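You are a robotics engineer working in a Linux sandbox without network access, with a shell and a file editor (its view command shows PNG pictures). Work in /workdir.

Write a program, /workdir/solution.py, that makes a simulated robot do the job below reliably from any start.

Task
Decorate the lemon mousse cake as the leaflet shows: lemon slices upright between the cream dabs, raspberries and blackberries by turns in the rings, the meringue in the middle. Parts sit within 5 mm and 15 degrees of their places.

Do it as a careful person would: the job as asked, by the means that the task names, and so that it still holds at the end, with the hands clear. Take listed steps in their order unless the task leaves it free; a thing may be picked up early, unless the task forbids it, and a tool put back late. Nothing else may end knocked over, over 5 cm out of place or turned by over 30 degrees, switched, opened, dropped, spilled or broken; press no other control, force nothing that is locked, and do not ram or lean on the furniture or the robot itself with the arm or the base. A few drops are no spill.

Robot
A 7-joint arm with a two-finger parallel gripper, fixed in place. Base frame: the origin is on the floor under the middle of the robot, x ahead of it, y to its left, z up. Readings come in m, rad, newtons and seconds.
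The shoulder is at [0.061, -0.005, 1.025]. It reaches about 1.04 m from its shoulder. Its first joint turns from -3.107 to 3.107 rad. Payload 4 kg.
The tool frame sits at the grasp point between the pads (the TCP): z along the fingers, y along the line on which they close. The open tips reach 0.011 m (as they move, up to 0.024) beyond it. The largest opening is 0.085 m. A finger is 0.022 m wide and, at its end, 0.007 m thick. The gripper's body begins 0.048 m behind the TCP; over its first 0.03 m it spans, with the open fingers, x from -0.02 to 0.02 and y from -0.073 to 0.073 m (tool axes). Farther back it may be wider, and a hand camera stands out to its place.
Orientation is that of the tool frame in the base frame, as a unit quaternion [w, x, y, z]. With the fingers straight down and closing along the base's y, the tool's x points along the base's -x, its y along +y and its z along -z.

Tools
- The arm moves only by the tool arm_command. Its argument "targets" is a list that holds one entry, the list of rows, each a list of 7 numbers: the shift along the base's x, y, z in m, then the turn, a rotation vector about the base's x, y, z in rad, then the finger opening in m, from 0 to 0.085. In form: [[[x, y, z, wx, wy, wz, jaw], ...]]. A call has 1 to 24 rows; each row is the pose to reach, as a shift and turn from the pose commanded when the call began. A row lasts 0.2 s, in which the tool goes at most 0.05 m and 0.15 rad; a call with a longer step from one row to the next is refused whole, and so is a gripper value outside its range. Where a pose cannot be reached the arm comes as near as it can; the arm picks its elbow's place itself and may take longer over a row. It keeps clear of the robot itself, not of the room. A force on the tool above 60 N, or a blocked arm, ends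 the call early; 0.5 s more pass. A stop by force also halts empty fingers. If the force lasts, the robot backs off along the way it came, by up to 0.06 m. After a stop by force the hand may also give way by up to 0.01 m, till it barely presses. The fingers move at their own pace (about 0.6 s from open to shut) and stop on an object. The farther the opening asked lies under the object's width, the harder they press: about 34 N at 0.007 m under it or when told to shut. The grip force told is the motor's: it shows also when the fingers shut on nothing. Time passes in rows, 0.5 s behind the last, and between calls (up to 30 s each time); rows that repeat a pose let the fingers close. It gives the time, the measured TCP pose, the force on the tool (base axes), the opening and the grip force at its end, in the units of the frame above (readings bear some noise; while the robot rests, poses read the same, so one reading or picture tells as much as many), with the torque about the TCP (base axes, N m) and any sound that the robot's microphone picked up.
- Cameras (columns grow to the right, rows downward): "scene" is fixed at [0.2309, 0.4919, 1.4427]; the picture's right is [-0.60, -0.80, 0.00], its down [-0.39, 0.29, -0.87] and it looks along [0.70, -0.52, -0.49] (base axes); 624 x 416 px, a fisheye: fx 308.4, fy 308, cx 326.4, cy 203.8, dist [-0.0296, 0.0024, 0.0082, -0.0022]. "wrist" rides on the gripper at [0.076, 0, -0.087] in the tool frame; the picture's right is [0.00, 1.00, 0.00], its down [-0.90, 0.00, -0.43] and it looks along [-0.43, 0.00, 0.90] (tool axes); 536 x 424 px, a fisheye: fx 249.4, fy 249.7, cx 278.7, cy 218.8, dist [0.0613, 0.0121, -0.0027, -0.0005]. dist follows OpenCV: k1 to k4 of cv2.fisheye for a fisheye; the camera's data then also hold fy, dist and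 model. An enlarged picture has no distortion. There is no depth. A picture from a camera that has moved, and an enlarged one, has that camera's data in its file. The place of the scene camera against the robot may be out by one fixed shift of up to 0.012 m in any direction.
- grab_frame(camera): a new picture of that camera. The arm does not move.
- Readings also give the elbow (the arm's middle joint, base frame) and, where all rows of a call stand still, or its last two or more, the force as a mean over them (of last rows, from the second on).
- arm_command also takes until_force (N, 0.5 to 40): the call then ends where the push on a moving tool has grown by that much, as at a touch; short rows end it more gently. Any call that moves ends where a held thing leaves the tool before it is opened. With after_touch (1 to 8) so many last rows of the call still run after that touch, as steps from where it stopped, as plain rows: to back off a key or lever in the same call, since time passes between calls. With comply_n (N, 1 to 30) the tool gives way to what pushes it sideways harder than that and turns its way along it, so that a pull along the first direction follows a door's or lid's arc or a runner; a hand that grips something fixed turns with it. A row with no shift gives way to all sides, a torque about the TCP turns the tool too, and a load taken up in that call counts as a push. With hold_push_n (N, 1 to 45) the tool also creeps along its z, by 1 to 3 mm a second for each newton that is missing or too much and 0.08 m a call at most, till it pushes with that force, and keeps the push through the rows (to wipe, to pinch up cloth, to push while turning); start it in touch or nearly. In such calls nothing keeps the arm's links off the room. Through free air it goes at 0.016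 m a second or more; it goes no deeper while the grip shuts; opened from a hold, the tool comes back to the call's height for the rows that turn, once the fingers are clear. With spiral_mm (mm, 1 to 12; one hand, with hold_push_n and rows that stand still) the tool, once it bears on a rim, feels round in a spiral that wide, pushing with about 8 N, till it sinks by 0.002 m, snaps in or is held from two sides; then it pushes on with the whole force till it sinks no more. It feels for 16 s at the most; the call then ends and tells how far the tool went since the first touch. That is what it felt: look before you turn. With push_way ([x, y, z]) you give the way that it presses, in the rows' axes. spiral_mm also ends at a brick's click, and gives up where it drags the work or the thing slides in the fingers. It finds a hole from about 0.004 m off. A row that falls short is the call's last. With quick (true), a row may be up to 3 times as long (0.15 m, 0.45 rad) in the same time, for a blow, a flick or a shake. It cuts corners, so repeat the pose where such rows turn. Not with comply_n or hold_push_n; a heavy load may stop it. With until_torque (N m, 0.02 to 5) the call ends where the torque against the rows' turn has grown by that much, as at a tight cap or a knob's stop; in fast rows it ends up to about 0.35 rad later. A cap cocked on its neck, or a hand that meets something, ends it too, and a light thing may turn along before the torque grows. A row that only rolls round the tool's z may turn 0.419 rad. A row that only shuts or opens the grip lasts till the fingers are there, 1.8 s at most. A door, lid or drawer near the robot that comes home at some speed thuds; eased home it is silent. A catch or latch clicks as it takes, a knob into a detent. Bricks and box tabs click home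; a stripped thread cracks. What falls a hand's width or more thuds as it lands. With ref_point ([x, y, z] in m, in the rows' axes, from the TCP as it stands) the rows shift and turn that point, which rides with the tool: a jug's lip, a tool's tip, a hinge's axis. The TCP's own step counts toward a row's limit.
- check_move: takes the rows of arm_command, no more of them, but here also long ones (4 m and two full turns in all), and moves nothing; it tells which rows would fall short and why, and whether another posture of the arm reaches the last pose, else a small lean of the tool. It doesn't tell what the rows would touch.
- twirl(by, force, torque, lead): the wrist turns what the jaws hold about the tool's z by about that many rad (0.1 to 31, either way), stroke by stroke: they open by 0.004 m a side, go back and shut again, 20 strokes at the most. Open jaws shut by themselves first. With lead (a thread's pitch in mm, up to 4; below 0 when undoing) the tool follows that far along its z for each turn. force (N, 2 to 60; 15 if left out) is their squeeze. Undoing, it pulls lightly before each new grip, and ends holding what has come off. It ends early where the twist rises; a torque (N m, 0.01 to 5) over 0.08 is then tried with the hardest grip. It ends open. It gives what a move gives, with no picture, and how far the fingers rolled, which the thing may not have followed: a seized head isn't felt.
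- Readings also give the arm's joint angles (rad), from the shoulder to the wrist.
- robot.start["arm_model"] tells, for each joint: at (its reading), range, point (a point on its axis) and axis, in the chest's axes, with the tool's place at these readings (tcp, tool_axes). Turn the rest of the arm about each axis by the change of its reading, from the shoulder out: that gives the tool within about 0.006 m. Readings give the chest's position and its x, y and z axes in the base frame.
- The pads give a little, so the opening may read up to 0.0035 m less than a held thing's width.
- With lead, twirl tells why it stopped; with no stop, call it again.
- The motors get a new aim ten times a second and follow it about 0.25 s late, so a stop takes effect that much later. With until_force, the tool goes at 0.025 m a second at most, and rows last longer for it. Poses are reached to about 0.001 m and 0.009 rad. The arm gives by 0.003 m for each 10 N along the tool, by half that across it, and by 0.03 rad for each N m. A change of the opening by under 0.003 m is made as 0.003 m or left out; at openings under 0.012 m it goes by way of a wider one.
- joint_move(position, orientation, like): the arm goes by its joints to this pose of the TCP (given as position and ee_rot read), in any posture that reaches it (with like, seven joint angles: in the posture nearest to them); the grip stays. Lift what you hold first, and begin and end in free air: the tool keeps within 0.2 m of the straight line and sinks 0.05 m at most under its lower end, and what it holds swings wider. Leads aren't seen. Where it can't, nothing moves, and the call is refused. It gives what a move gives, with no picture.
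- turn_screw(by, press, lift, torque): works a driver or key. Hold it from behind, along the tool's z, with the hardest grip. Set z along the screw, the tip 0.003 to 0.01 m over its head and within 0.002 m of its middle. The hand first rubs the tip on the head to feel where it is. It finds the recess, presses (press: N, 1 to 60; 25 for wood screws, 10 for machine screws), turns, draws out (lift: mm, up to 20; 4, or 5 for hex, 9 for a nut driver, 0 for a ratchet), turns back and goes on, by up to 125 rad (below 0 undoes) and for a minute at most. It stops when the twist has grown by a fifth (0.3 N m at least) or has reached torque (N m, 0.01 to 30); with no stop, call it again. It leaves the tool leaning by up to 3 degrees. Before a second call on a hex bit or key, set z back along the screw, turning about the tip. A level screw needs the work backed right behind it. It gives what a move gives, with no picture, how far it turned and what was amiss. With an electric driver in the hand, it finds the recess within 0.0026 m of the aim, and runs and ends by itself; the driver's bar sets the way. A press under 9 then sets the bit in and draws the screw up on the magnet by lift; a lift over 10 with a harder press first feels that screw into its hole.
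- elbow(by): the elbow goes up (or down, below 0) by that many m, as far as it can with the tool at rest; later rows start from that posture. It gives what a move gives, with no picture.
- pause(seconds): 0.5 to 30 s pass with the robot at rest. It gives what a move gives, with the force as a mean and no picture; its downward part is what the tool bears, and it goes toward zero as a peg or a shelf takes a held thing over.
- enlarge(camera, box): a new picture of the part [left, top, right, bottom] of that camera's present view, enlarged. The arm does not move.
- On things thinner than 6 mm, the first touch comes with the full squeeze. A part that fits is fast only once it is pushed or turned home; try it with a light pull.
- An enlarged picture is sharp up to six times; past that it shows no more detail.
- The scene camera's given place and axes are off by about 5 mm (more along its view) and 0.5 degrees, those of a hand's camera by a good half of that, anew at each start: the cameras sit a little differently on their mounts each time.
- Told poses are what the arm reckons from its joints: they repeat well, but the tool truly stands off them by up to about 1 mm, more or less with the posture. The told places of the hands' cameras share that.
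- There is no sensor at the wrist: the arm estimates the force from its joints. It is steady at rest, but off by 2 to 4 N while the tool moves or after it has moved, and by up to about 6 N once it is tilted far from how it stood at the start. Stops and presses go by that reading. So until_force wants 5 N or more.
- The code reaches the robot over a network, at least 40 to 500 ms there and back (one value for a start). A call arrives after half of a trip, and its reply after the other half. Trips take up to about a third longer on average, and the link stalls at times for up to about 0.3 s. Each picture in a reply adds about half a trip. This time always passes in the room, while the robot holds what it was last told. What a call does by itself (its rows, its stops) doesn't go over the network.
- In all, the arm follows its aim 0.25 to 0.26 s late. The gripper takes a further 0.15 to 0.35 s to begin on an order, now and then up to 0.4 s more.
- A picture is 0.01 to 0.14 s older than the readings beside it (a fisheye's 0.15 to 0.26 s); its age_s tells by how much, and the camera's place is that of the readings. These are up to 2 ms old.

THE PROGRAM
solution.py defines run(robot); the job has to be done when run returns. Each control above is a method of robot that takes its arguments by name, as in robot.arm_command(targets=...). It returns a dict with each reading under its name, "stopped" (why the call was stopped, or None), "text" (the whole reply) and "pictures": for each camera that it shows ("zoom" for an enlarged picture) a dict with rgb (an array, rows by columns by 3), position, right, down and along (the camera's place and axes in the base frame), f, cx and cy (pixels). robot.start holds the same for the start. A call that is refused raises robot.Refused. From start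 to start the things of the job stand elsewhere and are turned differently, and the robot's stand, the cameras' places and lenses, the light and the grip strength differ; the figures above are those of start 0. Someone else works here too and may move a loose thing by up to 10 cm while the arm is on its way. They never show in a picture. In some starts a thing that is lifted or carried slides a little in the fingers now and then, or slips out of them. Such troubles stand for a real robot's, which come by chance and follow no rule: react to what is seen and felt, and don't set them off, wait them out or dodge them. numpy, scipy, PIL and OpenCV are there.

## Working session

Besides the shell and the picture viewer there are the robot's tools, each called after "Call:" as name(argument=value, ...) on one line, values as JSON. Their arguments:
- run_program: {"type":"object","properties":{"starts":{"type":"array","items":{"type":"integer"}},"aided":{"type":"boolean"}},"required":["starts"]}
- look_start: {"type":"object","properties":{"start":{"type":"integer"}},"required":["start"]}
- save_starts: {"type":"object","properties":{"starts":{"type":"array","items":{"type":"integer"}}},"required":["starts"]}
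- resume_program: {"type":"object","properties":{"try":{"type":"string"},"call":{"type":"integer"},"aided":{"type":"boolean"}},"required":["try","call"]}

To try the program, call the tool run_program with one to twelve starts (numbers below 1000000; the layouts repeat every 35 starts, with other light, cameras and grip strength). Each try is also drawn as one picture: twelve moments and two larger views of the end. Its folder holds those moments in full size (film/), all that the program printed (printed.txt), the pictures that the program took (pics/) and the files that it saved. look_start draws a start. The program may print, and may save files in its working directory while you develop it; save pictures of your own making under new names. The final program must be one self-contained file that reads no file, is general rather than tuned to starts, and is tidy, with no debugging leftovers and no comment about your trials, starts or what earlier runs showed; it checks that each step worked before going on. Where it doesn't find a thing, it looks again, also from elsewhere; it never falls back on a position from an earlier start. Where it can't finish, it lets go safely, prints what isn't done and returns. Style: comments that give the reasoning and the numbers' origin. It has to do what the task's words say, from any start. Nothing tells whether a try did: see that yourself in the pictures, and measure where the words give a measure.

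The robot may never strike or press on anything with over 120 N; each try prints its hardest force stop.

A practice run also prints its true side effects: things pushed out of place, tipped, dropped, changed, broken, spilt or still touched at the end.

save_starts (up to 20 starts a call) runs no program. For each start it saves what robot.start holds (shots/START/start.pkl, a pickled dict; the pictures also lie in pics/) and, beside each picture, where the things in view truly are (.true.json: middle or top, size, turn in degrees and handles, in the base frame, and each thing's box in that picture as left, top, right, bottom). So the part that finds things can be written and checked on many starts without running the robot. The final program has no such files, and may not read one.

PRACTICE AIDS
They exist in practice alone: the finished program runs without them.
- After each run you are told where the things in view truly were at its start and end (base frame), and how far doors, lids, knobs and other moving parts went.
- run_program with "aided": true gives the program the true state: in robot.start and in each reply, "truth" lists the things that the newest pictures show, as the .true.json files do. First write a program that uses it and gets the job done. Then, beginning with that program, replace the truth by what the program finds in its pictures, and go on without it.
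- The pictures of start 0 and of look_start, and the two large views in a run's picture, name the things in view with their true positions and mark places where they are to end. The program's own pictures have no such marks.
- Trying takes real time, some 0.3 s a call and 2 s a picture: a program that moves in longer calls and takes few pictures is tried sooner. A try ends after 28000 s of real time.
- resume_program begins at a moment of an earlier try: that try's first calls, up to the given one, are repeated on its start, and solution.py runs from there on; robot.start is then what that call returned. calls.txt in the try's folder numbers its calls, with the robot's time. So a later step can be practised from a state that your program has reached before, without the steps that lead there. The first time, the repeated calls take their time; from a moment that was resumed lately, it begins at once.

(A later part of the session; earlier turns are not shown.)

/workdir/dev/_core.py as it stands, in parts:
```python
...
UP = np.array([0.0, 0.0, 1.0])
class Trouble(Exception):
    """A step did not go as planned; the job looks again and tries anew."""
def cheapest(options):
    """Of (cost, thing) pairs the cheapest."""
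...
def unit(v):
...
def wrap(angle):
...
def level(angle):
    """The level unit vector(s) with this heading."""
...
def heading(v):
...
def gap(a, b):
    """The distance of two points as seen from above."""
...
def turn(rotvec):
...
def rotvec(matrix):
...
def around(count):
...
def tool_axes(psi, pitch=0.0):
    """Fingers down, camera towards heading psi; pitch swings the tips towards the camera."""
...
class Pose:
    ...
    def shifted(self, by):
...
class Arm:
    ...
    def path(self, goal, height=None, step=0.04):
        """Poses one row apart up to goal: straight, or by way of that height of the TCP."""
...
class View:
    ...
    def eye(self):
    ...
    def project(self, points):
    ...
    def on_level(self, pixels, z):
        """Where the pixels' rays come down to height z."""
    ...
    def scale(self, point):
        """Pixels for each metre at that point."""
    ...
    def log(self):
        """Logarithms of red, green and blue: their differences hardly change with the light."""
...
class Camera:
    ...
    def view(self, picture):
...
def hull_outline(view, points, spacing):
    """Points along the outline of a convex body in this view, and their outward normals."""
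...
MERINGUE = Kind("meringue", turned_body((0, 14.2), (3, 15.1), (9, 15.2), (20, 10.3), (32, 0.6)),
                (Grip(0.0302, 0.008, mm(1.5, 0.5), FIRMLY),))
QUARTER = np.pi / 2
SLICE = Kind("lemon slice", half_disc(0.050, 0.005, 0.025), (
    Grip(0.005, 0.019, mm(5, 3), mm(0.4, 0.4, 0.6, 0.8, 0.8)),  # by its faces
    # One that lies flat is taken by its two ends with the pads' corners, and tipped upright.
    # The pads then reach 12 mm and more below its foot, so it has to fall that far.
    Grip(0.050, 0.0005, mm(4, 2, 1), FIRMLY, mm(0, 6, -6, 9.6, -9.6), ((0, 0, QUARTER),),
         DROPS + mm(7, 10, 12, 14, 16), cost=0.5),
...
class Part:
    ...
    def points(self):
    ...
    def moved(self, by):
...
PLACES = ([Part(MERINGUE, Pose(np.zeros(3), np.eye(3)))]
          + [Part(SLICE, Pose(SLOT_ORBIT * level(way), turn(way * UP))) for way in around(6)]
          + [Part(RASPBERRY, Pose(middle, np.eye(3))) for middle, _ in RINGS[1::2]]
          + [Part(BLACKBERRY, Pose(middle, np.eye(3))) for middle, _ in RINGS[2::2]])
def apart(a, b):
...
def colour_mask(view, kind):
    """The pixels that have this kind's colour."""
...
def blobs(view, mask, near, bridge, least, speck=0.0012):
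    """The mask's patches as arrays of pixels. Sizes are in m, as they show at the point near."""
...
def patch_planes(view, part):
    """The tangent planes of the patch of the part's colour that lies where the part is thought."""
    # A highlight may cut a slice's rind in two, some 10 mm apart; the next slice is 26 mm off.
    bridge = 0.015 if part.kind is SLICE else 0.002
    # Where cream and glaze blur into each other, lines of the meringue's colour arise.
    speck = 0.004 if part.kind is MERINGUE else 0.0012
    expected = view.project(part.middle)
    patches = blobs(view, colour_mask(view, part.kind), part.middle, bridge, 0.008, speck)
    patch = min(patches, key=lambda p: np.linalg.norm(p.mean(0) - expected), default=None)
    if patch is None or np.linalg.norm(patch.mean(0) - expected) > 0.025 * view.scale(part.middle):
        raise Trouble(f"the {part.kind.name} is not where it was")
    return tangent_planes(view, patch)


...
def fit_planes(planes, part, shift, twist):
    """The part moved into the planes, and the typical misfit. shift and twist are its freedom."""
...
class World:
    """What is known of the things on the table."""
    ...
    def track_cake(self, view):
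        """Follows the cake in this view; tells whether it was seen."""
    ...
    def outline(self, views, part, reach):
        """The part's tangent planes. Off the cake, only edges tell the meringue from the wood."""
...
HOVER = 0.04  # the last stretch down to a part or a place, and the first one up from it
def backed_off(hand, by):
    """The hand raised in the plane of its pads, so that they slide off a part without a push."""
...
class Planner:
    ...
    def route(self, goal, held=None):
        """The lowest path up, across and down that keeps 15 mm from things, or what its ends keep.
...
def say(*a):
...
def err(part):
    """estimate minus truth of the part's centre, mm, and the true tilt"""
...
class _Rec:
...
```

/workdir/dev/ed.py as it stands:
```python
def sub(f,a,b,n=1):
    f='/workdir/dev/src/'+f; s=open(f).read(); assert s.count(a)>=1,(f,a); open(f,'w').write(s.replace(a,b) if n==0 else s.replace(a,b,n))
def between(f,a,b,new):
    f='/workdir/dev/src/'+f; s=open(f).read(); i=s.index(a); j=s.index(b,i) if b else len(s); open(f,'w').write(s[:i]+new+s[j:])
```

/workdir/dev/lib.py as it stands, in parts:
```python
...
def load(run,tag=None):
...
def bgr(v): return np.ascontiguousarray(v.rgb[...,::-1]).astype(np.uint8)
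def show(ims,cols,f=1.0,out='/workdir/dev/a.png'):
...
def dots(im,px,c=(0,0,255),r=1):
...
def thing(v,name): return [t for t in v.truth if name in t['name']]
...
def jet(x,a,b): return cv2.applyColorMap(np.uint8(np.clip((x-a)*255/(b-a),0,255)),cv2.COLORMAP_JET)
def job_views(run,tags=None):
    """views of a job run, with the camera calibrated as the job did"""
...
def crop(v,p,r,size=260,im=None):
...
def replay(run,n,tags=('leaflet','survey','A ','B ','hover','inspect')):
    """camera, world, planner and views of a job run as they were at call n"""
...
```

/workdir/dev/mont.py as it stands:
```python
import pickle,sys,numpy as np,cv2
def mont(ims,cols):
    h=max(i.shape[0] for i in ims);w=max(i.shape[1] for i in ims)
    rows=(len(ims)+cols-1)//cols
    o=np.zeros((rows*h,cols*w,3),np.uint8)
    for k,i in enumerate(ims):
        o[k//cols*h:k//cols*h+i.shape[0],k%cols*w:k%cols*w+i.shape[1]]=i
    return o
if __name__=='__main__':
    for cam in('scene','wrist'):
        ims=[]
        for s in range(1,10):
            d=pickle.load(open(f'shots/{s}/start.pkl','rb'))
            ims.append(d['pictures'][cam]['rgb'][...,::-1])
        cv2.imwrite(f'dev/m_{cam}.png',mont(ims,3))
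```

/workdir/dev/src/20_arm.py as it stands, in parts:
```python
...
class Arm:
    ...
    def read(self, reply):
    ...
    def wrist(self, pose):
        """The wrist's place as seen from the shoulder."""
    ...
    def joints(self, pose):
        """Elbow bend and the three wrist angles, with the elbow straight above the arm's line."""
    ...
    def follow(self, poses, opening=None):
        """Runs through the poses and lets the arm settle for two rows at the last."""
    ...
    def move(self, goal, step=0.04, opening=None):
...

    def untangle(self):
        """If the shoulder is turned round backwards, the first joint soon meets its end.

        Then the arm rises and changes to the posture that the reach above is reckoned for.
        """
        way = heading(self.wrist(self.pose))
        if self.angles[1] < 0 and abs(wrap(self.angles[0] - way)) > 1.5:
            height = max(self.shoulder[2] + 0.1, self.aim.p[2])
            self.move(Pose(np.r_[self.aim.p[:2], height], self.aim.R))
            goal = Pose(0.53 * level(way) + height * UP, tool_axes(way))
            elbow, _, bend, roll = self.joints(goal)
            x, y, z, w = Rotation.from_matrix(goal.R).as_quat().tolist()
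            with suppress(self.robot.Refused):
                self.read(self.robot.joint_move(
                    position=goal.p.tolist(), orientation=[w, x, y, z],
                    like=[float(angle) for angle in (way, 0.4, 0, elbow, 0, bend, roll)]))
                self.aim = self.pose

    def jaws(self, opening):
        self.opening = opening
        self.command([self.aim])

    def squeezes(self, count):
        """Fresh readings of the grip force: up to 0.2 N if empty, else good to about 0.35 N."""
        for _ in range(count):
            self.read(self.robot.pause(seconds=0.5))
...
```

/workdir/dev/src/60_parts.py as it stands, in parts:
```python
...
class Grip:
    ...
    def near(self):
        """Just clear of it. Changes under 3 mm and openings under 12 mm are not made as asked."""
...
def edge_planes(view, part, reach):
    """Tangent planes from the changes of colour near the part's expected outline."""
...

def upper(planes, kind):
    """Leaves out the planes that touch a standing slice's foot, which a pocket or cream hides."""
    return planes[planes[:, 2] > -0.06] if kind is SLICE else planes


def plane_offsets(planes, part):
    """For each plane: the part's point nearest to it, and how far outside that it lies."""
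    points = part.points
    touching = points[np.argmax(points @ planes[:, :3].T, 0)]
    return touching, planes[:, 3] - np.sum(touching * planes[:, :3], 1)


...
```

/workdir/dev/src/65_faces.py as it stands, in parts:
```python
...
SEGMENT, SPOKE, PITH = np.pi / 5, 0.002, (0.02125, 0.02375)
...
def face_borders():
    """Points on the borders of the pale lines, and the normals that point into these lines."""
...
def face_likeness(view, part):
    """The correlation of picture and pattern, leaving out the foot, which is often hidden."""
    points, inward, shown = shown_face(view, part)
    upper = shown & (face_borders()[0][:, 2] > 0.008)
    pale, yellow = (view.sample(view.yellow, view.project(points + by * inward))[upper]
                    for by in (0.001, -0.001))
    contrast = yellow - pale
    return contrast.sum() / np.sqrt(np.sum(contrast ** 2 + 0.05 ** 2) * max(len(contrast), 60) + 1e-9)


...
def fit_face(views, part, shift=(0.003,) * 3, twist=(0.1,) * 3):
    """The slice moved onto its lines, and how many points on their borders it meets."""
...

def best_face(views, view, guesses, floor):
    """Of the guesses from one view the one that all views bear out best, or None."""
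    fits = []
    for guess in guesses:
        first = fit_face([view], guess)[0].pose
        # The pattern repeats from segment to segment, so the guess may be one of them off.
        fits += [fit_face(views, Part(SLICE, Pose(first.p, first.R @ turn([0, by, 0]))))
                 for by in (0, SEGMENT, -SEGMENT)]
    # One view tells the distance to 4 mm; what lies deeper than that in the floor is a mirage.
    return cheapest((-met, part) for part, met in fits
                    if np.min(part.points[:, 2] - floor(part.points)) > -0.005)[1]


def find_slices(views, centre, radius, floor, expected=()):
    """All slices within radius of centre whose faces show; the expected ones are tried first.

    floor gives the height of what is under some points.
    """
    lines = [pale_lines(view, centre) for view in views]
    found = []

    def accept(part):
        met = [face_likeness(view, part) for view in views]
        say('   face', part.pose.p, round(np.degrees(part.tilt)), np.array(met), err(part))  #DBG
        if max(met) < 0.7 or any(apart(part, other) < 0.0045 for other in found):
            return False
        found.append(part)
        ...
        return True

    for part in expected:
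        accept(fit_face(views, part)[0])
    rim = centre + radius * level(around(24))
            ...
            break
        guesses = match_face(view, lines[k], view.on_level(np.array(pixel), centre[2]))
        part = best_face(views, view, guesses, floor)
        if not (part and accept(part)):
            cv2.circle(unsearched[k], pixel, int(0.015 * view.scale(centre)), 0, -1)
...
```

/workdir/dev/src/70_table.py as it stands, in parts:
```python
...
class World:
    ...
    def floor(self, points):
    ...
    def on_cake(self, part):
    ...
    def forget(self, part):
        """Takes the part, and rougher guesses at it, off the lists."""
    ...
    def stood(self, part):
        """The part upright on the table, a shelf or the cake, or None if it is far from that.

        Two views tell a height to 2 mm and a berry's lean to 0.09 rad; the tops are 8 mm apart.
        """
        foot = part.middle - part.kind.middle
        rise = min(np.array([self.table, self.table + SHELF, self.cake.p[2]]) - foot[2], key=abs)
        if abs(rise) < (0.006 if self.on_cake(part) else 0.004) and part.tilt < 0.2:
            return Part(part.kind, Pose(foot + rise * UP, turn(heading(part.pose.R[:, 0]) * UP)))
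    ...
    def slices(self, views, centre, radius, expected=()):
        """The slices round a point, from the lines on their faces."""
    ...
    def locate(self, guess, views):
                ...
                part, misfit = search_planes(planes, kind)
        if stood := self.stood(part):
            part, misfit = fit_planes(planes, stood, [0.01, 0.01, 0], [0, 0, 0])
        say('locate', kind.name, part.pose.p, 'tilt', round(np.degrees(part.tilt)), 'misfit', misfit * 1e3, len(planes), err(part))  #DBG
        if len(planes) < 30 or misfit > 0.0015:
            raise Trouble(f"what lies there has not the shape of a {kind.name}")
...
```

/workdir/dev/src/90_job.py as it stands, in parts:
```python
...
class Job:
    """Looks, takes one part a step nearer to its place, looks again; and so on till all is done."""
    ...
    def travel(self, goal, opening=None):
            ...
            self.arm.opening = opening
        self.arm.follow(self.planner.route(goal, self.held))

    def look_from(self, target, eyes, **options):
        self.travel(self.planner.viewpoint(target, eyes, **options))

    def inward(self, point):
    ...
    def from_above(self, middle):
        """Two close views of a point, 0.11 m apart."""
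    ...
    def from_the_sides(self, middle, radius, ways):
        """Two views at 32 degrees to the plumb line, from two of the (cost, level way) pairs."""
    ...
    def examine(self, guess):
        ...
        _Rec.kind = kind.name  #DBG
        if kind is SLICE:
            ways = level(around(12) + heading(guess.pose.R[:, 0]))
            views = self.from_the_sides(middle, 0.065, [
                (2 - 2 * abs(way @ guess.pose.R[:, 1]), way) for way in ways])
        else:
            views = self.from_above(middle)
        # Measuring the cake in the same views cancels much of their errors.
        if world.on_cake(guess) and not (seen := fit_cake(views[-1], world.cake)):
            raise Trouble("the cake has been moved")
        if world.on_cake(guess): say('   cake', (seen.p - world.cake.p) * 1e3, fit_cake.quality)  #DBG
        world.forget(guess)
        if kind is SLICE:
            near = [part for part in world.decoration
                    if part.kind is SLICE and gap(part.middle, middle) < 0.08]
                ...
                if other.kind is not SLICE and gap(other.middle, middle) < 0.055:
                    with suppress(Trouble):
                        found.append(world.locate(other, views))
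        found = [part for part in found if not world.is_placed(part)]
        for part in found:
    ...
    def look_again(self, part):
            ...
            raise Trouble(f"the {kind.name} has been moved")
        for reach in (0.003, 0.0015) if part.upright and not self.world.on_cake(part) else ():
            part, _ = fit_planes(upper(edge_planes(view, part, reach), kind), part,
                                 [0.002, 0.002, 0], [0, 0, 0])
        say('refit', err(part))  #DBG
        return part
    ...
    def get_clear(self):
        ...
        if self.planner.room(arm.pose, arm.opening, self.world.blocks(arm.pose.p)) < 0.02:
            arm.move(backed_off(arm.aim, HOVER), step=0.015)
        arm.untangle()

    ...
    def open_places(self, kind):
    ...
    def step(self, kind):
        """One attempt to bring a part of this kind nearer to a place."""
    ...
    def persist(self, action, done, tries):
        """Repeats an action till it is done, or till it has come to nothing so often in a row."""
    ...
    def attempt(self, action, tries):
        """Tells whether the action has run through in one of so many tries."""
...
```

```bash
cd /workdir/dev && awk -F'[][ ]' '$2>=881 && $2<=903' ../runs/019_start7/out.txt | cut -c1-190; python - <<'EOF'
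import pickle,numpy as np
L=pickle.load(open('../runs/019_start7/log.pkl','rb'))
for e in L[886:906]:
    r=e['reply']; print(e['n'],e['call'],np.round(r.get('position',0),3),np.round(r.get('joint angles',0),2), len(e['kw'].get('targets',[[]])[0]))
print(L[902]['reply']['text'][:700])
print([ (j['range']) for j in [L[0]['reply']['arm_model']]])
EOF
```

```text
[881 1575] TROUBLE the raspberry is not where it seemed at [0.537  0.0643 0.9073] B raspberry
[881 1575] --- 3
[883 1578] survey [0.5131 0.1801 0.8183] [0, 0, 1, 0] strays 1 placed 12 board True rack True leaflet True
[885 1581] survey [0.5132 0.1797 0.8183] [0, 0, 1, 0] strays 1 placed 12 board True rack True leaflet True
[887 1585] survey [0.5136 0.1797 0.8183] [0, 0, 1, 0] strays 1 placed 12 board True rack True leaflet True
[887 1585] choose 2.0836 [0.4362 0.1857 0.8292]
[891 1590]    cake [-1.0281 -0.3093  0.    ] 0.6968
[891 1590] locate raspberry [0.4387 0.1862 0.8194] tilt 12 misfit 0.2429 64 err [-1.5 -0.6  0.7] t0
[891 1590] grasp False grip 0 cost 1.8901 anew 0.2765 held [ 0.8362  0.     31.3098] lean 18.0958
[893 1600] hover 32 0.3162 err [-1.5 -0.6  0.7] t0
[893 1600] refit err [-1.5 -0.6  0.7] t0
[899 1610] close 0.0195 0.0199 [0.2, 0.8, 0.6, 1.2]
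[899 1610] closed err [-1.4 -0.5  0.8] t0
[901 1613] lifted err [-1.9 -0.8  1.1] t0
[901 1613] aside [0.5676 0.3387 0.7422] tilt 0.0
[902 1617] TROUBLE a move ended early: out of reach at [0.5146 0.2774 0.9084] hover raspberry
[903 1619] TROUBLE a move ended early: out of reach at [0.5149 0.2763 0.9526] hover raspberry
886 arm_command [0.338 0.298 1.032] [ 1.6   0.15  0.91  1.82 -0.17  1.04  0.2 ] 11
887 grab_frame 0 0 0
888 arm_command [0.336 0.138 0.978] [ 1.51 -0.24  0.88  2.28  0.34  0.74 -0.36] 7
889 enlarge 0 0 0
890 arm_command [0.249 0.18  0.978] [ 1.6  -0.34  0.6   2.36  0.36  0.8  -0.43] 5
891 enlarge 0 0 0
892 arm_command [0.431 0.187 0.889] [ 2.87 -0.6   1.95  2.14  1.14  0.9   1.44] 22
893 enlarge 0 0 0
894 arm_command [0.43  0.187 0.849] [ 2.96 -0.67  2.06  2.19  1.29  0.84  1.29] 5
895 arm_command [0.43  0.187 0.849] [ 2.96 -0.66  2.06  2.19  1.29  0.84  1.29] 1
896 arm_command [0.43  0.187 0.849] [ 2.96 -0.67  2.06  2.19  1.29  0.84  1.29] 1
897 pause [0.43  0.187 0.849] [ 2.96 -0.67  2.06  2.19  1.29  0.84  1.29] 0
898 pause [0.43  0.187 0.849] [ 2.96 -0.67  2.06  2.19  1.29  0.84  1.29] 0
899 pause [0.43  0.187 0.849] [ 2.96 -0.67  2.06  2.19  1.29  0.84  1.29] 0
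900 arm_command [0.43  0.187 0.89 ] [ 2.87 -0.59  1.96  2.14  1.13  0.89  1.44] 5
901 pause [0.43  0.187 0.89 ] [ 2.87 -0.59  1.96  2.14  1.13  0.89  1.44] 0
902 arm_command [0.515 0.277 0.908] [ 3.06 -1.15  1.58  1.47  1.23  1.63  0.14] 24
903 arm_command [0.515 0.276 0.953] [ 3.06 -1.08  1.56  1.41  1.17  1.67  0.19] 8
904 arm_command [0.515 0.275 0.998] [ 3.06 -0.96  1.61  1.33  1.05  1.68  0.27] 7
905 arm_command [0.514 0.273 1.02 ] [ 3.06 -0.93  1.61  1.3   1.02  1.7   0.3 ] 6
clock: 1617.3
position: [0.5146, 0.2774, 0.9084]
ee_rot: [0.04, 0.719, 0.693, 0.01]
contact_force: [-0.7, -2.7, 0.2]
ft_torque: [0.46, -0.05, -0.03]
grip_width: 0.0199
grip_force: 1.3
joint angles: [3.061, -1.154, 1.581, 1.473, 1.23, 1.632, 0.14]
elbow: [0.4418, -0.019, 1.201]
out of reach, approached as far as the arm can: row 15 (row 15: joint 1 at its end (1 is at the shoulder); short by 0.008 m and 0.087 rad)
joints allow a turn about the tool's z of: [3.142, -2.793]
chest position: [0.0, -0.0001, 1.025]
chest axes: [[1.0, 0.0, 0.0], [0.0, 1.0, 0.0], [0.0, 0.0, 1.0]]
[[[-3.05433, 3.05433], [-2.19911, 2.19911], [-3.05433, 3.05433], [0.03491, 2.53073], [-3.05433, 3.05433], [-2.04204, 2.04204], [-3.05433, 3.05433]]]
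```

```bash
cd /workdir/dev && cat > t_insp4.py <<'EOF'
from lib import *
import _core
ims=[]
for run in ['019_start8','019_start7','019_start25']:
    cam,V,cake=job_views(run,('A mer','B mer')); w=World(cake,cam.arm.shoulder); vs=V[-2:]
    for v in vs: w.track_cake(v)
    T=thing(vs[1],'meringue')[0]; p=Part(MERINGUE,Pose(np.array(T['centre'])-.016*UP,np.eye(3)))
    v=vs[0]; c=w.cake.p+.01*UP
    im=bgr(v); dots(im,v.project(hull_outline(v,p.points,0.004)[0]))
    ims+=[crop(v,c,.03,220,im),crop(v,c,.03,220,jet(v.yellow,0,1)),crop(v,c,.03,220,jet(v.warm,0,1.5)),crop(v,c,.03,220,jet(v.log[...,2],2,5.5)),crop(v,c,.03,220,jet(v.log[...,0]-v.log[...,1],0,.5))]
show(ims,5)
EOF
python t_insp4.py; grep -h "locate mer" ../runs/019*/out.txt | cut -c1-110; grep -h "   cake" ../runs/019*/out.txt | awk '{print $NF}' | sort -n | head -3
```

```text
[16 32] locate meringue [ 0.7681 -0.0017  0.7487] tilt 0 misfit 0.6188 101 err [-0.9  0.3  0.7] t0
[45 78] locate meringue [0.5421 0.2523 0.8187] tilt 0 misfit 1.4079 64 err [-0.9  1.3  0.7] t0
[604 1120] locate meringue [0.543  0.2515 0.8187] tilt 0 misfit 0.8613 63 err [0.  0.5 0.7] t0
[622 1150] locate meringue [0.5429 0.252  0.8187] tilt 0 misfit 0.9168 63 err [-0.1  1.   0.7] t0
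[17 34] locate meringue [ 0.7675 -0.0021  0.7483] tilt 0 misfit 0.6269 100 err [-1.5 -0.1  0.3] t0
[46 79] locate meringue [0.513  0.178  0.8183] tilt 0 misfit 1.4283 64 err [-1.  -1.   0.3] t0
[857 1528] locate meringue [0.5133 0.1788 0.8183] tilt 0 misfit 1.1659 64 err [-0.7 -0.2  0.3] t0
[20 52] locate meringue [0.8032 0.1746 0.7485] tilt 0 misfit 0.6037 99 err [-0.8 -0.4  0.5] t0
[49 95] locate meringue [0.5819 0.3984 0.8185] tilt 0 misfit 1.3612 64 err [-0.1 -1.6  0.5] t0
[590 1008] locate meringue [0.581  0.399  0.8185] tilt 0 misfit 1.331 64 err [-1.  -1.   0.5] t0
[602 1024] locate meringue [0.5811 0.3993 0.8185] tilt 0 misfit 1.3054 64 err [-0.9 -0.7  0.5] t0
0.6319
0.6538
0.6622
```

View /workdir/dev/a.png

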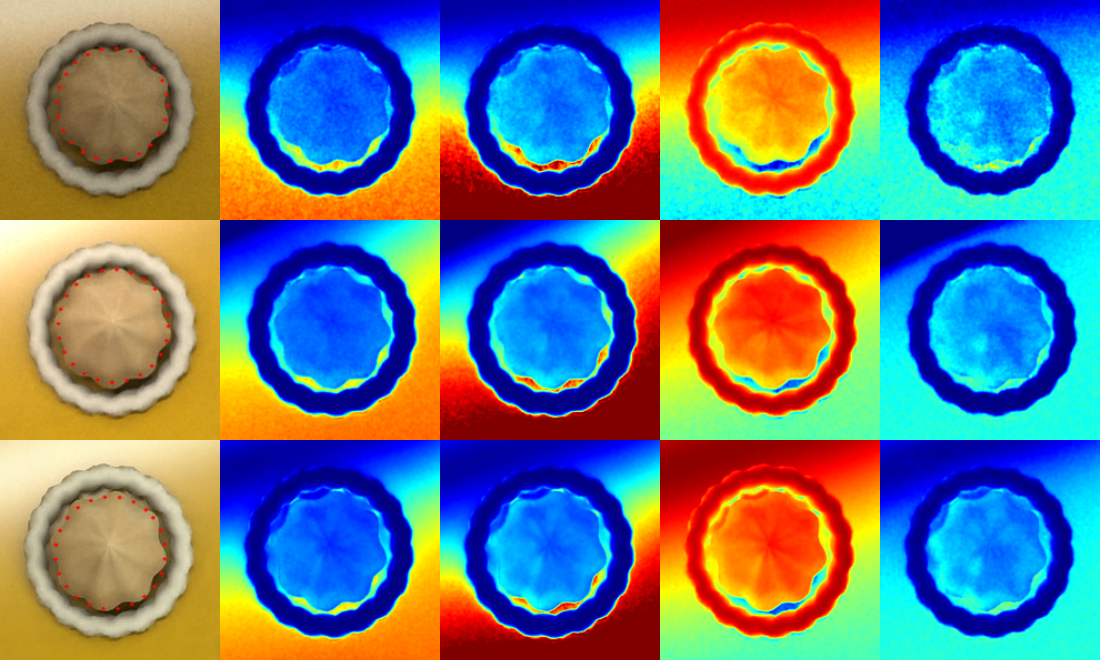

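```bash
cd /workdir/dev && cat > t_insp5.py <<'EOF'
from lib import *
import _core
from multiprocessing import Pool
orig=_core.colour_mask
def valley(th):
    def f(view,kind):
        m=orig(view,kind)
        if kind is MERINGUE:
            size=int(0.005*view.scale(C))|1
            g=view.log[...,0].copy(); m=m&(cv2.morphologyEx(g,cv2.MORPH_BLACKHAT,np.ones((size,size),np.uint8))<th)
        return m
    return f
def one(run):
    global C
    cam,V,cake=job_views(run,('inspect','side cake')); w=World(cake,cam.arm.shoulder); out=[]
    for k in sorted({0,len(V)//4*2,len(V)-2}):
        vs=V[k:k+2]
        for v in vs: w.track_cake(v)
        C=w.cake.p; T=thing(vs[1],'meringue')[0]; row=[]
        for f in (orig,valley(0.1),valley(0.2),valley(.3)):
            _core.colour_mask=f; p=PLACES[0].moved(w.cake)
            try:
                pl=w.outline(vs,p,0); q,_=fit_planes(pl,p,[.01]*3,[0]*3); z=q.pose.p[2]-w.cake.p[2]; q,m=fit_planes(pl,p,[.01,.01,0],[0]*3)
                row+=[gap(q.pose.p,np.array(T['centre']))*1e3,m*1e3,z*1e3]
            except Trouble: row+=[9,9,9]
        out.append(row)
    return out
with Pool(2) as p: R=np.array(sum(p.map(one,[os.path.basename(r) for r in sorted(glob.glob('/workdir/runs/01[89]*'))]),[]))
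print(len(R)); print('mean',R.mean(0).round(2)); print('max ',R.max(0).round(2)); print('min ',R.min(0).round(2))
EOF
python t_insp5.py
```

```text
41
mean [1.63 1.71 2.02 0.79 1.11 1.71 1.2  1.33 2.24 1.38 1.45 2.06]
max  [9.   9.   9.   1.9  1.54 5.38 9.   9.   9.   9.   9.   9.  ]
min  [ 0.29  0.85 -0.82  0.07  0.69 -0.48  0.04  0.59 -0.26  0.22  0.61 -0.34]
```

```bash
cd /workdir/dev && sed -i 's/row+=\[gap(q.pose.p,np.array(T\[.centre.\]))\*1e3,m\*1e3,z\*1e3\]/o=plane_offsets(pl,q)[1]*1e3; row+=[gap(q.pose.p,np.array(T["centre"]))*1e3,np.median(np.abs(o)),o.mean()]/; s/(orig,valley(0.1),valley(0.2),valley(.3))/(valley(0.06),valley(0.1),valley(0.14))/' t_insp5.py && python t_insp5.py
```

```text
41
mean [ 0.89  1.13 -1.13  0.79  0.77  0.04  0.79  0.67  0.57]
max  [2.09 1.94 4.08 1.9  1.84 5.02 1.76 1.33 5.37]
min  [ 0.13  0.74 -2.1   0.07  0.4  -1.11  0.14  0.34 -0.62]
```

```bash
cd /workdir/dev && python - <<'EOF'
from ed import *
f='60_parts.py'
between(f,"    # A highlight may cut a slice's rind","    patch = min(patches",'''    mask, speck = colour_mask(view, part.kind), 0.0012
    if part.kind is MERINGUE:
        # Glare on the glaze has its colour too, but lies beyond a seam of shadow; and where
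        # cream and glaze blur into each other, there are thin lines of it.
        size = int(0.005 * view.scale(part.middle)) | 1
        seam = cv2.morphologyEx(view.log[..., 0].copy(), cv2.MORPH_BLACKHAT, np.ones((size, size)))
        mask, speck = mask & (seam < 0.14), 0.004
    # A highlight may cut a slice's rind in two, some 10 mm apart; the next slice is 26 mm off.
    patches = blobs(view, mask, part.middle, 0.015 if part.kind is SLICE else 0.002, 0.008, speck)
    expected = view.project(part.middle)
''')
f='65_faces.py'
between(f,"def best_face(","def find_slices(",'''def best_face(views, guesses, floor):
    """Of the guesses, each made in one view, the one that all views bear out best, or None."""
    fits = []
    for view, guess in guesses:
        first = fit_face([view], guess)[0].pose
        sight = unit(first.p - view.eye.p)
        # The pattern repeats from segment to segment, so the guess may be one of them off.
        for by in (0, SEGMENT, -SEGMENT):
            pose = Pose(first.p, first.R @ turn([0, by, 0]))
            # One view tells the distance to 4 mm only; the others have the say in that.
            depth = max(np.arange(-6, 7) * 0.0013, key=lambda depth: -20 * abs(depth) + sum(
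                face_likeness(other, Part(SLICE, pose.shifted(depth * sight))) for other in views))
            fits.append(fit_face(views, Part(SLICE, pose.shifted(depth * sight))))
    return cheapest((-met, part) for part, met in fits
                    if np.min(part.points[:, 2] - floor(part.points)) > -0.005)[1]


''')
sub(f,'''    def accept(part):
        met = [face_likeness(view, part) for view in views]
''','''    def accept(guesses):
        part = best_face(views, guesses, floor)
        if part is None:
            return False
        met = [face_likeness(view, part) for view in views]
''')
sub(f,"        accept(fit_face(views, part)[0])","        accept([(view, part) for view in views])")
sub(f,"""        part = best_face(views, view, guesses, floor)
        if not (part and accept(part)):""","""        if not accept([(view, guess) for guess in guesses]):""")
f='70_table.py'
sub(f,"""        Two views tell a height to 2 mm and a berry's lean to 0.09 rad; the tops are 8 mm apart.
""","""        Two views tell a height to 2 mm, and the tops are 8 mm apart. They tell a berry's lean to
        0.25 rad, but one that has fallen lies at 1.2 rad or more.
""")
sub(f,"and part.tilt < 0.2:","and part.tilt < 0.45:")
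sub(f,"""        if stood := self.stood(part):
            part, misfit = fit_planes(planes, stood""","""        say('   raw tilt', kind.name, round(np.degrees(part.tilt)), err(part))  #DBG
        if stood := self.stood(part):
            part, misfit = fit_planes(planes, stood""")
sub(f,"""        if len(planes) < 30 or misfit > 0.0015:""","""        # A true fit is within 0.7 mm as a rule; the meringue's patch on the cake is more ragged.
        ragged = kind is MERINGUE and self.on_cake(part)
        if len(planes) < 30 or misfit > (0.0017 if ragged else 0.0012):""")
f='20_arm.py'
between(f,"    def untangle(self):","    def jaws(",'''    def untangle(self):
        """Near the base the shoulder may turn round backwards, and its joint soon meets its end.

        Then the arm rises and changes to the posture that the reach above is reckoned for.
        Tells whether it has moved.
        """
        way = heading(self.wrist(self.pose))
        if self.angles[1] > 0 or abs(wrap(self.angles[0] - way)) < 1.5:
            return False
        height = max(self.shoulder[2] + 0.05, self.aim.p[2])
        with suppress(Trouble):  # at a joint's end it still rises, if not quite straight
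            self.move(Pose(np.r_[self.aim.p[:2], height], self.aim.R))
        goal = Pose(0.53 * level(way) + height * UP, tool_axes(way))
        elbow, _, bend, roll = self.joints(goal)
        x, y, z, w = Rotation.from_matrix(goal.R).as_quat().tolist()
        if self.pose.p[2] > self.shoulder[2] - 0.05:  # joint_move may sink by 0.05 m
            with suppress(self.robot.Refused):
                self.read(self.robot.joint_move(
                    position=goal.p.tolist(), orientation=[w, x, y, z],
                    like=[float(angle) for angle in (way, 0.4, 0, elbow, 0, bend, roll)]))
                self.aim = self.pose
        say('UNTANGLE', np.array(self.angles))  #DBG
        return True

''')
f='90_job.py'
sub(f,"""        self.arm.follow(self.planner.route(goal, self.held))

""","""        self.arm.follow(self.planner.route(goal, self.held))
        if self.arm.untangle():
            self.arm.follow(self.planner.route(goal, self.held))

""")
sub(f,"""            arm.move(backed_off(arm.aim, HOVER), step=0.015)
        arm.untangle()""","""            with suppress(Trouble):
                arm.move(backed_off(arm.aim, HOVER), step=0.015)
        arm.untangle()""")
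between(f,"        if kind is SLICE:\n            ways = level(around(12) + heading(guess","        world.forget(guess)",'''        ways = level(around(12) + heading(guess.pose.R[:, 0]))
        if kind is SLICE:
            views = self.from_the_sides(middle, 0.065, [
                (2 - 2 * abs(way @ guess.pose.R[:, 1]), way) for way in ways])
        elif kind is MERINGUE and world.on_cake(guess):  # from above, glare may mimic it
            views = self.from_the_sides(middle, 0.065, [(0, way) for way in ways])
        else:
            views = self.from_above(middle)
        # Measuring the cake in the same views cancels much of their errors.
        if world.on_cake(guess) and not any(map(world.track_cake, views)):
            raise Trouble("the cake has been moved")
''')
EOF
cat > t_side.py <<'EOF'
from lib import *
import _core,sys,time
from multiprocessing import Pool
def one(run):
    cam,w,P,V=replay(run,20,('leaflet','survey','side lemon')); out=[]; V=[v for v in V if v.tag.startswith('side')]; rng=np.random.default_rng(0)
    for a,b in zip(V[::2],V[1::2]):
        _core._Rec.truth=b.truth; c=b.on_level(b.size/2,0.757); c2=b.on_level(b.size/2,0.83)
        T=[t for t in thing(b,'lemon slice') if 'rack' not in t['name']]
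        t=min(T,key=lambda t:np.linalg.norm(b.project(np.array(t['centre']))-b.size/2))
        g=Part(SLICE,Pose(np.array(t['centre'])-.0125*UP+rng.normal(0,1,3)*[.003,.003,0]*(1 if t['centre'][2]<.8 else .3),turn((np.radians(t['yaw'])+rng.normal(0,.05))*UP)))
        t0=time.time(); F=w.slices([a,b],g.middle,0.04,[g]); dt=time.time()-t0
        E=[min((np.linalg.norm(f.pose(.0125*UP)-t['centre']),np.linalg.norm(t['centre']-g.middle)) for t in T) for f in F]
        own=[e for e,d in E if d<.012]
        out.append((own[0]*1e3 if own else 99, max([e for e,d in E]+[0])*1e3, len(F), all(f.upright for f in F), dt, t['centre'][2]>.8))
    return out
with Pool(2) as p: R=np.array(sum(p.map(one,[os.path.basename(r) for r in sorted(glob.glob('/workdir/runs/%s*'%sys.argv[1]))]),[]))
for on in (0,1):
    Q=R[R[:,5]==on]; print(len(Q),'own',np.sort(Q[:,0])[-6:].round(1),np.median(Q[:,0]).round(1),'any',np.sort(Q[:,1])[-6:].round(1),'n',Q[:,2].mean().round(1),'upright',Q[:,3].mean().round(2),'t',Q[:,4].mean().round(2))
EOF
python t_side.py 019
```

```text
34 own [1.5 1.5 1.5 1.5 1.5 1.5] 1.2 any [1.5 1.5 1.6 1.6 1.7 1.8] n 2.0 upright 0.97 t 0.41
18 own [1.5 1.5 1.7 1.7 1.7 1.8] 1.3 any [1.5 1.5 1.7 1.7 1.7 1.8] n 1.0 upright 1.0 t 0.11
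```

```bash
cd /workdir/dev && python - <<'EOF'
import glob,re,numpy as np
for run in sorted(glob.glob('../runs/01[89]*')):
    L=open(run+'/out.txt').read().split('\n')
    print(run[8:],[ (l.split()[3][-2:],round(np.mean(eval(l[l.index('[',3):])),1)) for l in L if ' close 0.004' in l])
H=[];R=[];K=[]
for run in sorted(glob.glob('../runs/019*')):
    L=open(run+'/out.txt').read().split('\n')
    for i,l in enumerate(L):
        if '] refit' in l:
            g=lambda s:np.array(s[s.index('err [')+5:s.index(']',s.index('err ['))].split(),float)
            H.append(g(L[i-1])); R.append(g(l)); K.append(L[i+1].split()[3][:5] if 'close' in L[i+1] else '')
H,R,K=map(np.array,(H,R,K))
for k in set(K): print(k,(K==k).sum(),np.hypot(*H[K==k].T[:2]).mean().round(2),np.hypot(*H[K==k].T[:2]).max().round(2),np.hypot(*R[K==k].T[:2]).mean().round(2),np.hypot(*R[K==k].T[:2]).max().round(2))
EOF
```

```text
018_start10 [('46', np.float64(4.5)), ('46', np.float64(34.3)), ('46', np.float64(0.1)), ('46', np.float64(34.4)), ('46', np.float64(5.7)), ('46', np.float64(34.1)), ('46', np.float64(3.2))]
018_start12 [('46', np.float64(2.8)), ('46', np.float64(3.4)), ('46', np.float64(19.2)), ('46', np.float64(19.2)), ('46', np.float64(2.0)), ('46', np.float64(0.0)), ('46', np.float64(1.4))]
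018_start13 [('46', np.float64(2.7)), ('46', np.float64(6.1)), ('46', np.float64(31.2)), ('46', np.float64(5.0)), ('46', np.float64(5.6)), ('46', np.float64(5.3)), ('46', np.float64(4.4))]
018_start14 [('46', np.float64(0.1)), ('46', np.float64(33.4)), ('46', np.float64(0.1)), ('46', np.float64(33.2)), ('46', np.float64(5.6)), ('46', np.float64(33.2)), ('46', np.float64(33.2)), ('46', np.float64(4.8))]
018_start15 [('46', np.float64(21.7)), ('46', np.float64(1.9)), ('46', np.float64(3.0)), ('46', np.float64(2.6)), ('46', np.float64(21.5)), ('46', np.float64(4.0))]
018_start16 [('46', np.float64(4.9)), ('46', np.float64(4.0)), ('46', np.float64(25.2)), ('46', np.float64(4.6)), ('46', np.float64(5.1)), ('46', np.float64(4.0))]
018_start18 [('46', np.float64(7.0)), ('46', np.float64(34.9)), ('46', np.float64(6.5)), ('46', np.float64(5.9)), ('46', np.float64(35.1)), ('46', np.float64(4.8))]
018_start19 [('46', np.float64(6.1)), ('46', np.float64(33.0)), ('46', np.float64(33.4)), ('46', np.float64(5.7)), ('46', np.float64(33.3)), ('46', np.float64(5.9))]
018_start25 [('46', np.float64(7.1)), ('46', np.float64(0.0)), ('46', np.float64(34.7)), ('46', np.float64(35.4)), ('46', np.float64(35.0)), ('46', np.float64(35.4)), ('46', np.float64(35.0))]
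018_start3 [('46', np.float64(4.2)), ('46', np.float64(3.2)), ('46', np.float64(3.2)), ('46', np.float64(2.4)), ('46', np.float64(2.2)), ('46', np.float64(2.1))]
018_start7 [('46', np.float64(7.0)), ('46', np.float64(38.3)), ('46', np.float64(5.1)), ('46', np.float64(38.4)), ('46', np.float64(4.4)), ('46', np.float64(7.5))]
018_start8 [('46', np.float64(3.2)), ('46', np.float64(3.6)), ('46', np.float64(4.3)), ('46', np.float64(3.1)), ('46', np.float64(0.0)), ('46', np.float64(29.8)), ('46', np.float64(3.7))]
019_start25 [('46', np.float64(35.7)), ('46', np.float64(6.1)), ('46', np.float64(6.1)), ('46', np.float64(6.4)), ('46', np.float64(6.4)), ('46', np.float64(6.0))]
019_start7 [('46', np.float64(38.2)), ('46', np.float64(6.8)), ('46', np.float64(7.0)), ('46', np.float64(6.5)), ('46', np.float64(6.7)), ('46', np.float64(5.6))]
019_start8 [('46', np.float64(29.7)), ('46', np.float64(5.1)), ('46', np.float64(5.1)), ('46', np.float64(5.3)), ('46', np.float64(5.2)), ('46', np.float64(4.8))]
0.029 3 1.12 1.5 0.99 1.42
0.019 33 0.94 2.06 0.72 2.06
0.004 18 0.57 1.24 0.84 1.35
```

```bash
cd /workdir/dev && python - <<'EOF'
from ed import *
between('60_parts.py',"def upper(planes, kind):","def plane_offsets(","")
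between('90_job.py',"        for reach in (0.003, 0.0015) if part.upright","        say('refit'",'''        # This near, a round part's edges halve the error. A slice's face has told it better.
        if part.upright and kind is not SLICE and not self.world.on_cake(part):
            for reach in (0.003, 0.0015):
                part, _ = fit_planes(edge_planes(view, part, reach), part, [0.002, 0.002, 0], [0] * 3)
''')
sub('65_faces.py',"""    upper = shown & (face_borders()[0][:, 2] > 0.008)
""","""    upper = shown & (face_borders()[0][:, 2] > 0.008)
""")
EOF
cat > x_drop2.py <<'EOF'
# test of the recovery: the fingers open for a moment on the way, so that the part falls
_KINDS=(SLICE,); _DROPS=3; _WANT=3
_rng=None; _left=[_DROPS]
_travel=Job.travel
def travel(self,goal,opening=None):
    global _rng
    arm=self.arm; w=self.world
    if _rng is None: _rng=np.random.default_rng(int(self.camera.lens.rgb.sum())%100000)
    if self.held and _left[0] and getattr(self,'_fresh',False):
        self._fresh=False; _left[0]-=1
        path=self.planner.route(goal,self.held); near=[i for i,q in enumerate(path) if gap(q.p,w.cake.p)<0.1] or [len(path)-1]
        n=_rng.choice(near) if _rng.random()<.35 else _rng.integers(1,max(near[0],1)+1)
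        rows=[[*(q.p-arm.aim.p),*rotvec(q.R@arm.aim.R.T),arm.opening if i<n-1 else arm.opening+0.012] for i,q in enumerate((path+path[-1:]*4)[:n+4][:24])]
        r=arm.robot.arm_command(targets=[np.array(rows).tolist()]); arm.read(r); arm.aim=arm.pose
        if self.held.kind is SLICE or not w.on_cake(self.held.moved(arm.pose)) or arm.pose.p[2]>w.cake.p[2]+.05: arm.jaws(arm.opening)
        say('DROP',n,len(path))
    _travel(self,goal,opening)
Job.travel=travel
_pick=Job.pick
def pick(self,part,hand,grip):
    _pick(self,part,hand,grip)
    home=self.world.rack if part.kind is SLICE else self.world.board
    self._fresh=part.upright and not getattr(self,'_again',False) and (part.kind is not SLICE or gap(part.middle,home.p)<0.09)
Job.pick=pick
def run(robot):
    job=Job(robot); job.attempt(job.get_bearings,3)
    for kind in _KINDS:
        _left[0]=_DROPS
        def done():
            T=[t for t in _Rec.truth or () if kind.name in t['name'] and 'rack' not in t['name']]
            return not job.open_places(kind) or (not _left[0] and not job.held and not job.missing and len(job.world.placed)>=_WANT and kind is SLICE and all(gap(p.middle,job.world.rack.p)<.09 and p.upright for p in job.world.loose+job.world.strays if p.kind is kind))
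        job.persist(lambda: job.step(kind),done,8)
    job.attempt(job.survey,2)
EOF
./build.sh x_drop2.py
```

```text
(no output)
```

Call:
run_program(starts=[1,2,4,5], aided=true)

```text
start 1: the program ran to its end; ended at 468 s after 274 calls; force stops 0; side effects: none; picture: runs/020_start1/film.png
truly, at the start (base frame, m): lemon mousse cake middle [0.585, 0.345, 0.784], turned -34.0 degrees; lemon slice middle [0.428, 0.446, 0.76], turned -135.0 degrees; lemon slice middle [0.406, 0.468, 0.76], turned -135.0 degrees; lemon slice middle [0.384, 0.49, 0.76], turned -135.0 degrees; lemon slice middle [0.362, 0.512, 0.76], turned -135.0 degrees; lemon slice middle [0.34, 0.534, 0.76], turned -135.0 degrees; lemon slice middle [0.319, 0.555, 0.76], turned -135.0 degrees; raspberry middle [0.733, 0.139, 0.758], turned 171.0 degrees; blackberry middle [0.663, 0.104, 0.753], turned 140.0 degrees; raspberry middle [0.844, 0.053, 0.751], turned 134.0 degrees; blackberry middle [0.635, 0.139, 0.753], turned -128.0 degrees; raspberry middle [0.881, 0.096, 0.751], turned -156.0 degrees; blackberry middle [0.73, 0.213, 0.76], turned -160.0 degrees; toasted meringue middle [0.811, 0.093, 0.764], turned -116.0 degrees; fruit slice rack middle [0.373, 0.501, 0.748], turned -45.0 degrees
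truly, at the end (base frame, m): lemon mousse cake middle [0.585, 0.345, 0.784], turned -34.0 degrees; lemon slice middle [0.509, 0.417, 0.768], turned -143.0 degrees; lemon slice middle [0.646, 0.375, 0.83], turned -154.0 degrees; lemon slice middle [0.589, 0.412, 0.83], turned -93.0 degrees; lemon slice middle [0.641, 0.308, 0.83], turned 146.0 degrees; lemon slice middle [0.34, 0.534, 0.76], turned -135.0 degrees; lemon slice middle [0.319, 0.555, 0.76], turned -135.0 degrees; raspberry middle [0.733, 0.139, 0.758], turned 171.0 degrees; blackberry middle [0.663, 0.104, 0.753], turned 140.0 degrees; raspberry middle [0.844, 0.053, 0.751], turned 134.0 degrees; blackberry middle [0.635, 0.139, 0.753], turned -128.0 degrees; raspberry middle [0.881, 0.096, 0.751], turned -156.0 degrees; blackberry middle [0.73, 0.213, 0.76], turned -160.0 degrees; toasted meringue middle [0.811, 0.093, 0.764], turned -116.0 degrees; fruit slice rack middle [0.373, 0.501, 0.748], turned -45.0 degrees

start 2: the program ran to its end; ended at 332 s after 177 calls; force stops 0; side effects: none; picture: runs/020_start2/film.png
truly, at the start (base frame, m): lemon mousse cake middle [0.54, 0.275, 0.784], turned 32.0 degrees; lemon slice middle [0.403, 0.417, 0.76], turned -142.0 degrees; lemon slice middle [0.384, 0.442, 0.76], turned -142.0 degrees; lemon slice middle [0.365, 0.466, 0.76], turned -142.0 degrees; lemon slice middle [0.346, 0.491, 0.76], turned -142.0 degrees; lemon slice middle [0.327, 0.515, 0.76], turned -142.0 degrees; lemon slice middle [0.308, 0.54, 0.76], turned -142.0 degrees; raspberry middle [0.713, 0.11, 0.759], turned -176.0 degrees; blackberry middle [0.774, 0.143, 0.75], turned 138.0 degrees; raspberry middle [0.741, 0.171, 0.75], turned 135.0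 degrees; blackberry middle [0.599, 0.095, 0.753], turned -43.0 degrees; raspberry middle [0.68, 0.145, 0.759], turned -150.0 degrees; blackberry middle [0.636, 0.062, 0.753], turned -166.0 degrees; toasted meringue middle [0.769, 0.069, 0.764], turned 135.0 degrees; china berry board middle [0.72, 0.083, 0.744], turned -45.0 degrees
truly, at the end (base frame, m): lemon mousse cake middle [0.54, 0.275, 0.784], turned 32.0 degrees; lemon slice middle [0.486, 0.402, 0.742], turned -164.0 degrees; lemon slice middle [0.503, 0.414, 0.747], turned -176.0 degrees; lemon slice middle [0.365, 0.466, 0.76], turned -142.0 degrees; lemon slice middle [0.605, 0.406, 0.742], turned 90.0 degrees; lemon slice middle [0.327, 0.515, 0.76], turned -142.0 degrees; lemon slice middle [0.308, 0.54, 0.76], turned -142.0 degrees; raspberry middle [0.713, 0.11, 0.759], turned -176.0 degrees; blackberry middle [0.774, 0.143, 0.75], turned 138.0 degrees; raspberry middle [0.741, 0.171, 0.75], turned 135.0 degrees; blackberry middle [0.599, 0.095, 0.753], turned -43.0 degrees; raspberry middle [0.68, 0.145, 0.759], turned -150.0 degrees; blackberry middle [0.636, 0.062, 0.753], turned -166.0 degrees; toasted meringue middle [0.769, 0.069, 0.764], turned 135.0 degrees

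start 4: the program ran to its end; ended at 678 s after 400 calls; force stops 0; side effects: none; picture: runs/020_start4/film.png
truly, at the start (base frame, m): lemon mousse cake middle [0.496, 0.388, 0.784], turned -51.0 degrees; lemon slice middle [0.345, 0.502, 0.76], turned -122.0 degrees; lemon slice middle [0.318, 0.519, 0.76], turned -122.0 degrees; lemon slice middle [0.292, 0.535, 0.76], turned -122.0 degrees; lemon slice middle [0.266, 0.552, 0.76], turned -122.0 degrees; lemon slice middle [0.24, 0.569, 0.76], turned -122.0 degrees; lemon slice middle [0.214, 0.585, 0.76], turned -122.0 degrees; raspberry middle [0.699, 0.066, 0.751], turned 9.0 degrees; blackberry middle [0.591, 0.247, 0.753], turned -160.0 degrees; raspberry middle [0.622, 0.195, 0.758], turned 140.0 degrees; blackberry middle [0.825, 0.154, 0.75], turned -107.0 degrees; raspberry middle [0.681, 0.127, 0.758], turned 10.0 degrees; blackberry middle [0.77, 0.137, 0.76], turned 127.0 degrees; toasted meringue middle [0.739, 0.187, 0.764], turned -62.0 degrees; fruit slice rack middle [0.279, 0.544, 0.748], turned -32.0 degrees
truly, at the end (base frame, m): lemon mousse cake middle [0.496, 0.388, 0.784], turned -51.0 degrees; lemon slice middle [0.409, 0.483, 0.752], turned -118.0 degrees; lemon slice middle [0.52, 0.451, 0.83], turned 68.0 degrees; lemon slice middle [0.292, 0.535, 0.76], turned -122.0 degrees; lemon slice middle [0.454, 0.44, 0.83], turned 129.0 degrees; lemon slice middle [0.562, 0.398, 0.83], turned -171.0 degrees; lemon slice middle [0.214, 0.585, 0.76], turned -122.0 degrees; raspberry middle [0.699, 0.066, 0.751], turned 9.0 degrees; blackberry middle [0.591, 0.247, 0.753], turned -160.0 degrees; raspberry middle [0.622, 0.195, 0.758], turned 140.0 degrees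; blackberry middle [0.825, 0.154, 0.75], turned -107.0 degrees; raspberry middle [0.681, 0.127, 0.758], turned 10.0 degrees; blackberry middle [0.77, 0.137, 0.76], turned 127.0 degrees; toasted meringue middle [0.739, 0.187, 0.764], turned -62.0 degrees

start 5: the program ran to its end; ended at 1021 s after 555 calls; force stops 0; side effects: none; picture: runs/020_start5/film.png
truly, at the start (base frame, m): lemon mousse cake middle [0.543, 0.237, 0.784], turned -45.0 degrees; lemon slice middle [0.352, 0.367, 0.76], turned -148.0 degrees; lemon slice middle [0.336, 0.393, 0.76], turned -148.0 degrees; lemon slice middle [0.319, 0.419, 0.76], turned -148.0 degrees; lemon slice middle [0.303, 0.446, 0.76], turned -148.0 degrees; lemon slice middle [0.286, 0.472, 0.76], turned -148.0 degrees; lemon slice middle [0.27, 0.498, 0.76], turned -148.0 degrees; raspberry middle [0.675, 0.042, 0.759], turned -114.0 degrees; blackberry middle [0.649, -0.02, 0.75], turned 140.0 degrees; raspberry middle [0.797, 0.045, 0.751], turned -118.0 degrees; blackberry middle [0.75, -0.045, 0.75], turned -134.0 degrees; raspberry middle [0.583, 0.047, 0.751], turned 91.0 degrees; blackberry middle [0.707, 0.083, 0.761], turned 104.0 degrees; toasted meringue middle [0.733, 0.033, 0.764], turned 135.0 degrees; china berry board middle [0.684, 0.048, 0.744], turned -45.0 degrees
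truly, at the end (base frame, m): lemon mousse cake middle [0.543, 0.237, 0.784], turned -45.0 degrees; lemon slice middle [0.59, 0.189, 0.83], turned 135.0 degrees; lemon slice middle [0.336, 0.393, 0.76], turned -148.0 degrees; lemon slice middle [0.319, 0.419, 0.76], turned -148.0 degrees; lemon slice middle [0.561, 0.302, 0.83], turned 75.0 degrees; lemon slice middle [0.608, 0.253, 0.83], turned -165.0 degrees; lemon slice middle [0.27, 0.498, 0.76], turned -148.0 degrees; raspberry middle [0.675, 0.042, 0.759], turned -114.0 degrees; blackberry middle [0.649, -0.02, 0.75], turned 140.0 degrees; raspberry middle [0.797, 0.045, 0.751], turned -118.0 degrees; blackberry middle [0.75, -0.045, 0.75], turned -134.0 degrees; raspberry middle [0.583, 0.047, 0.751], turned 91.0 degrees; blackberry middle [0.707, 0.083, 0.761], turned 104.0 degrees; toasted meringue middle [0.733, 0.033, 0.764], turned 135.0 degrees
```

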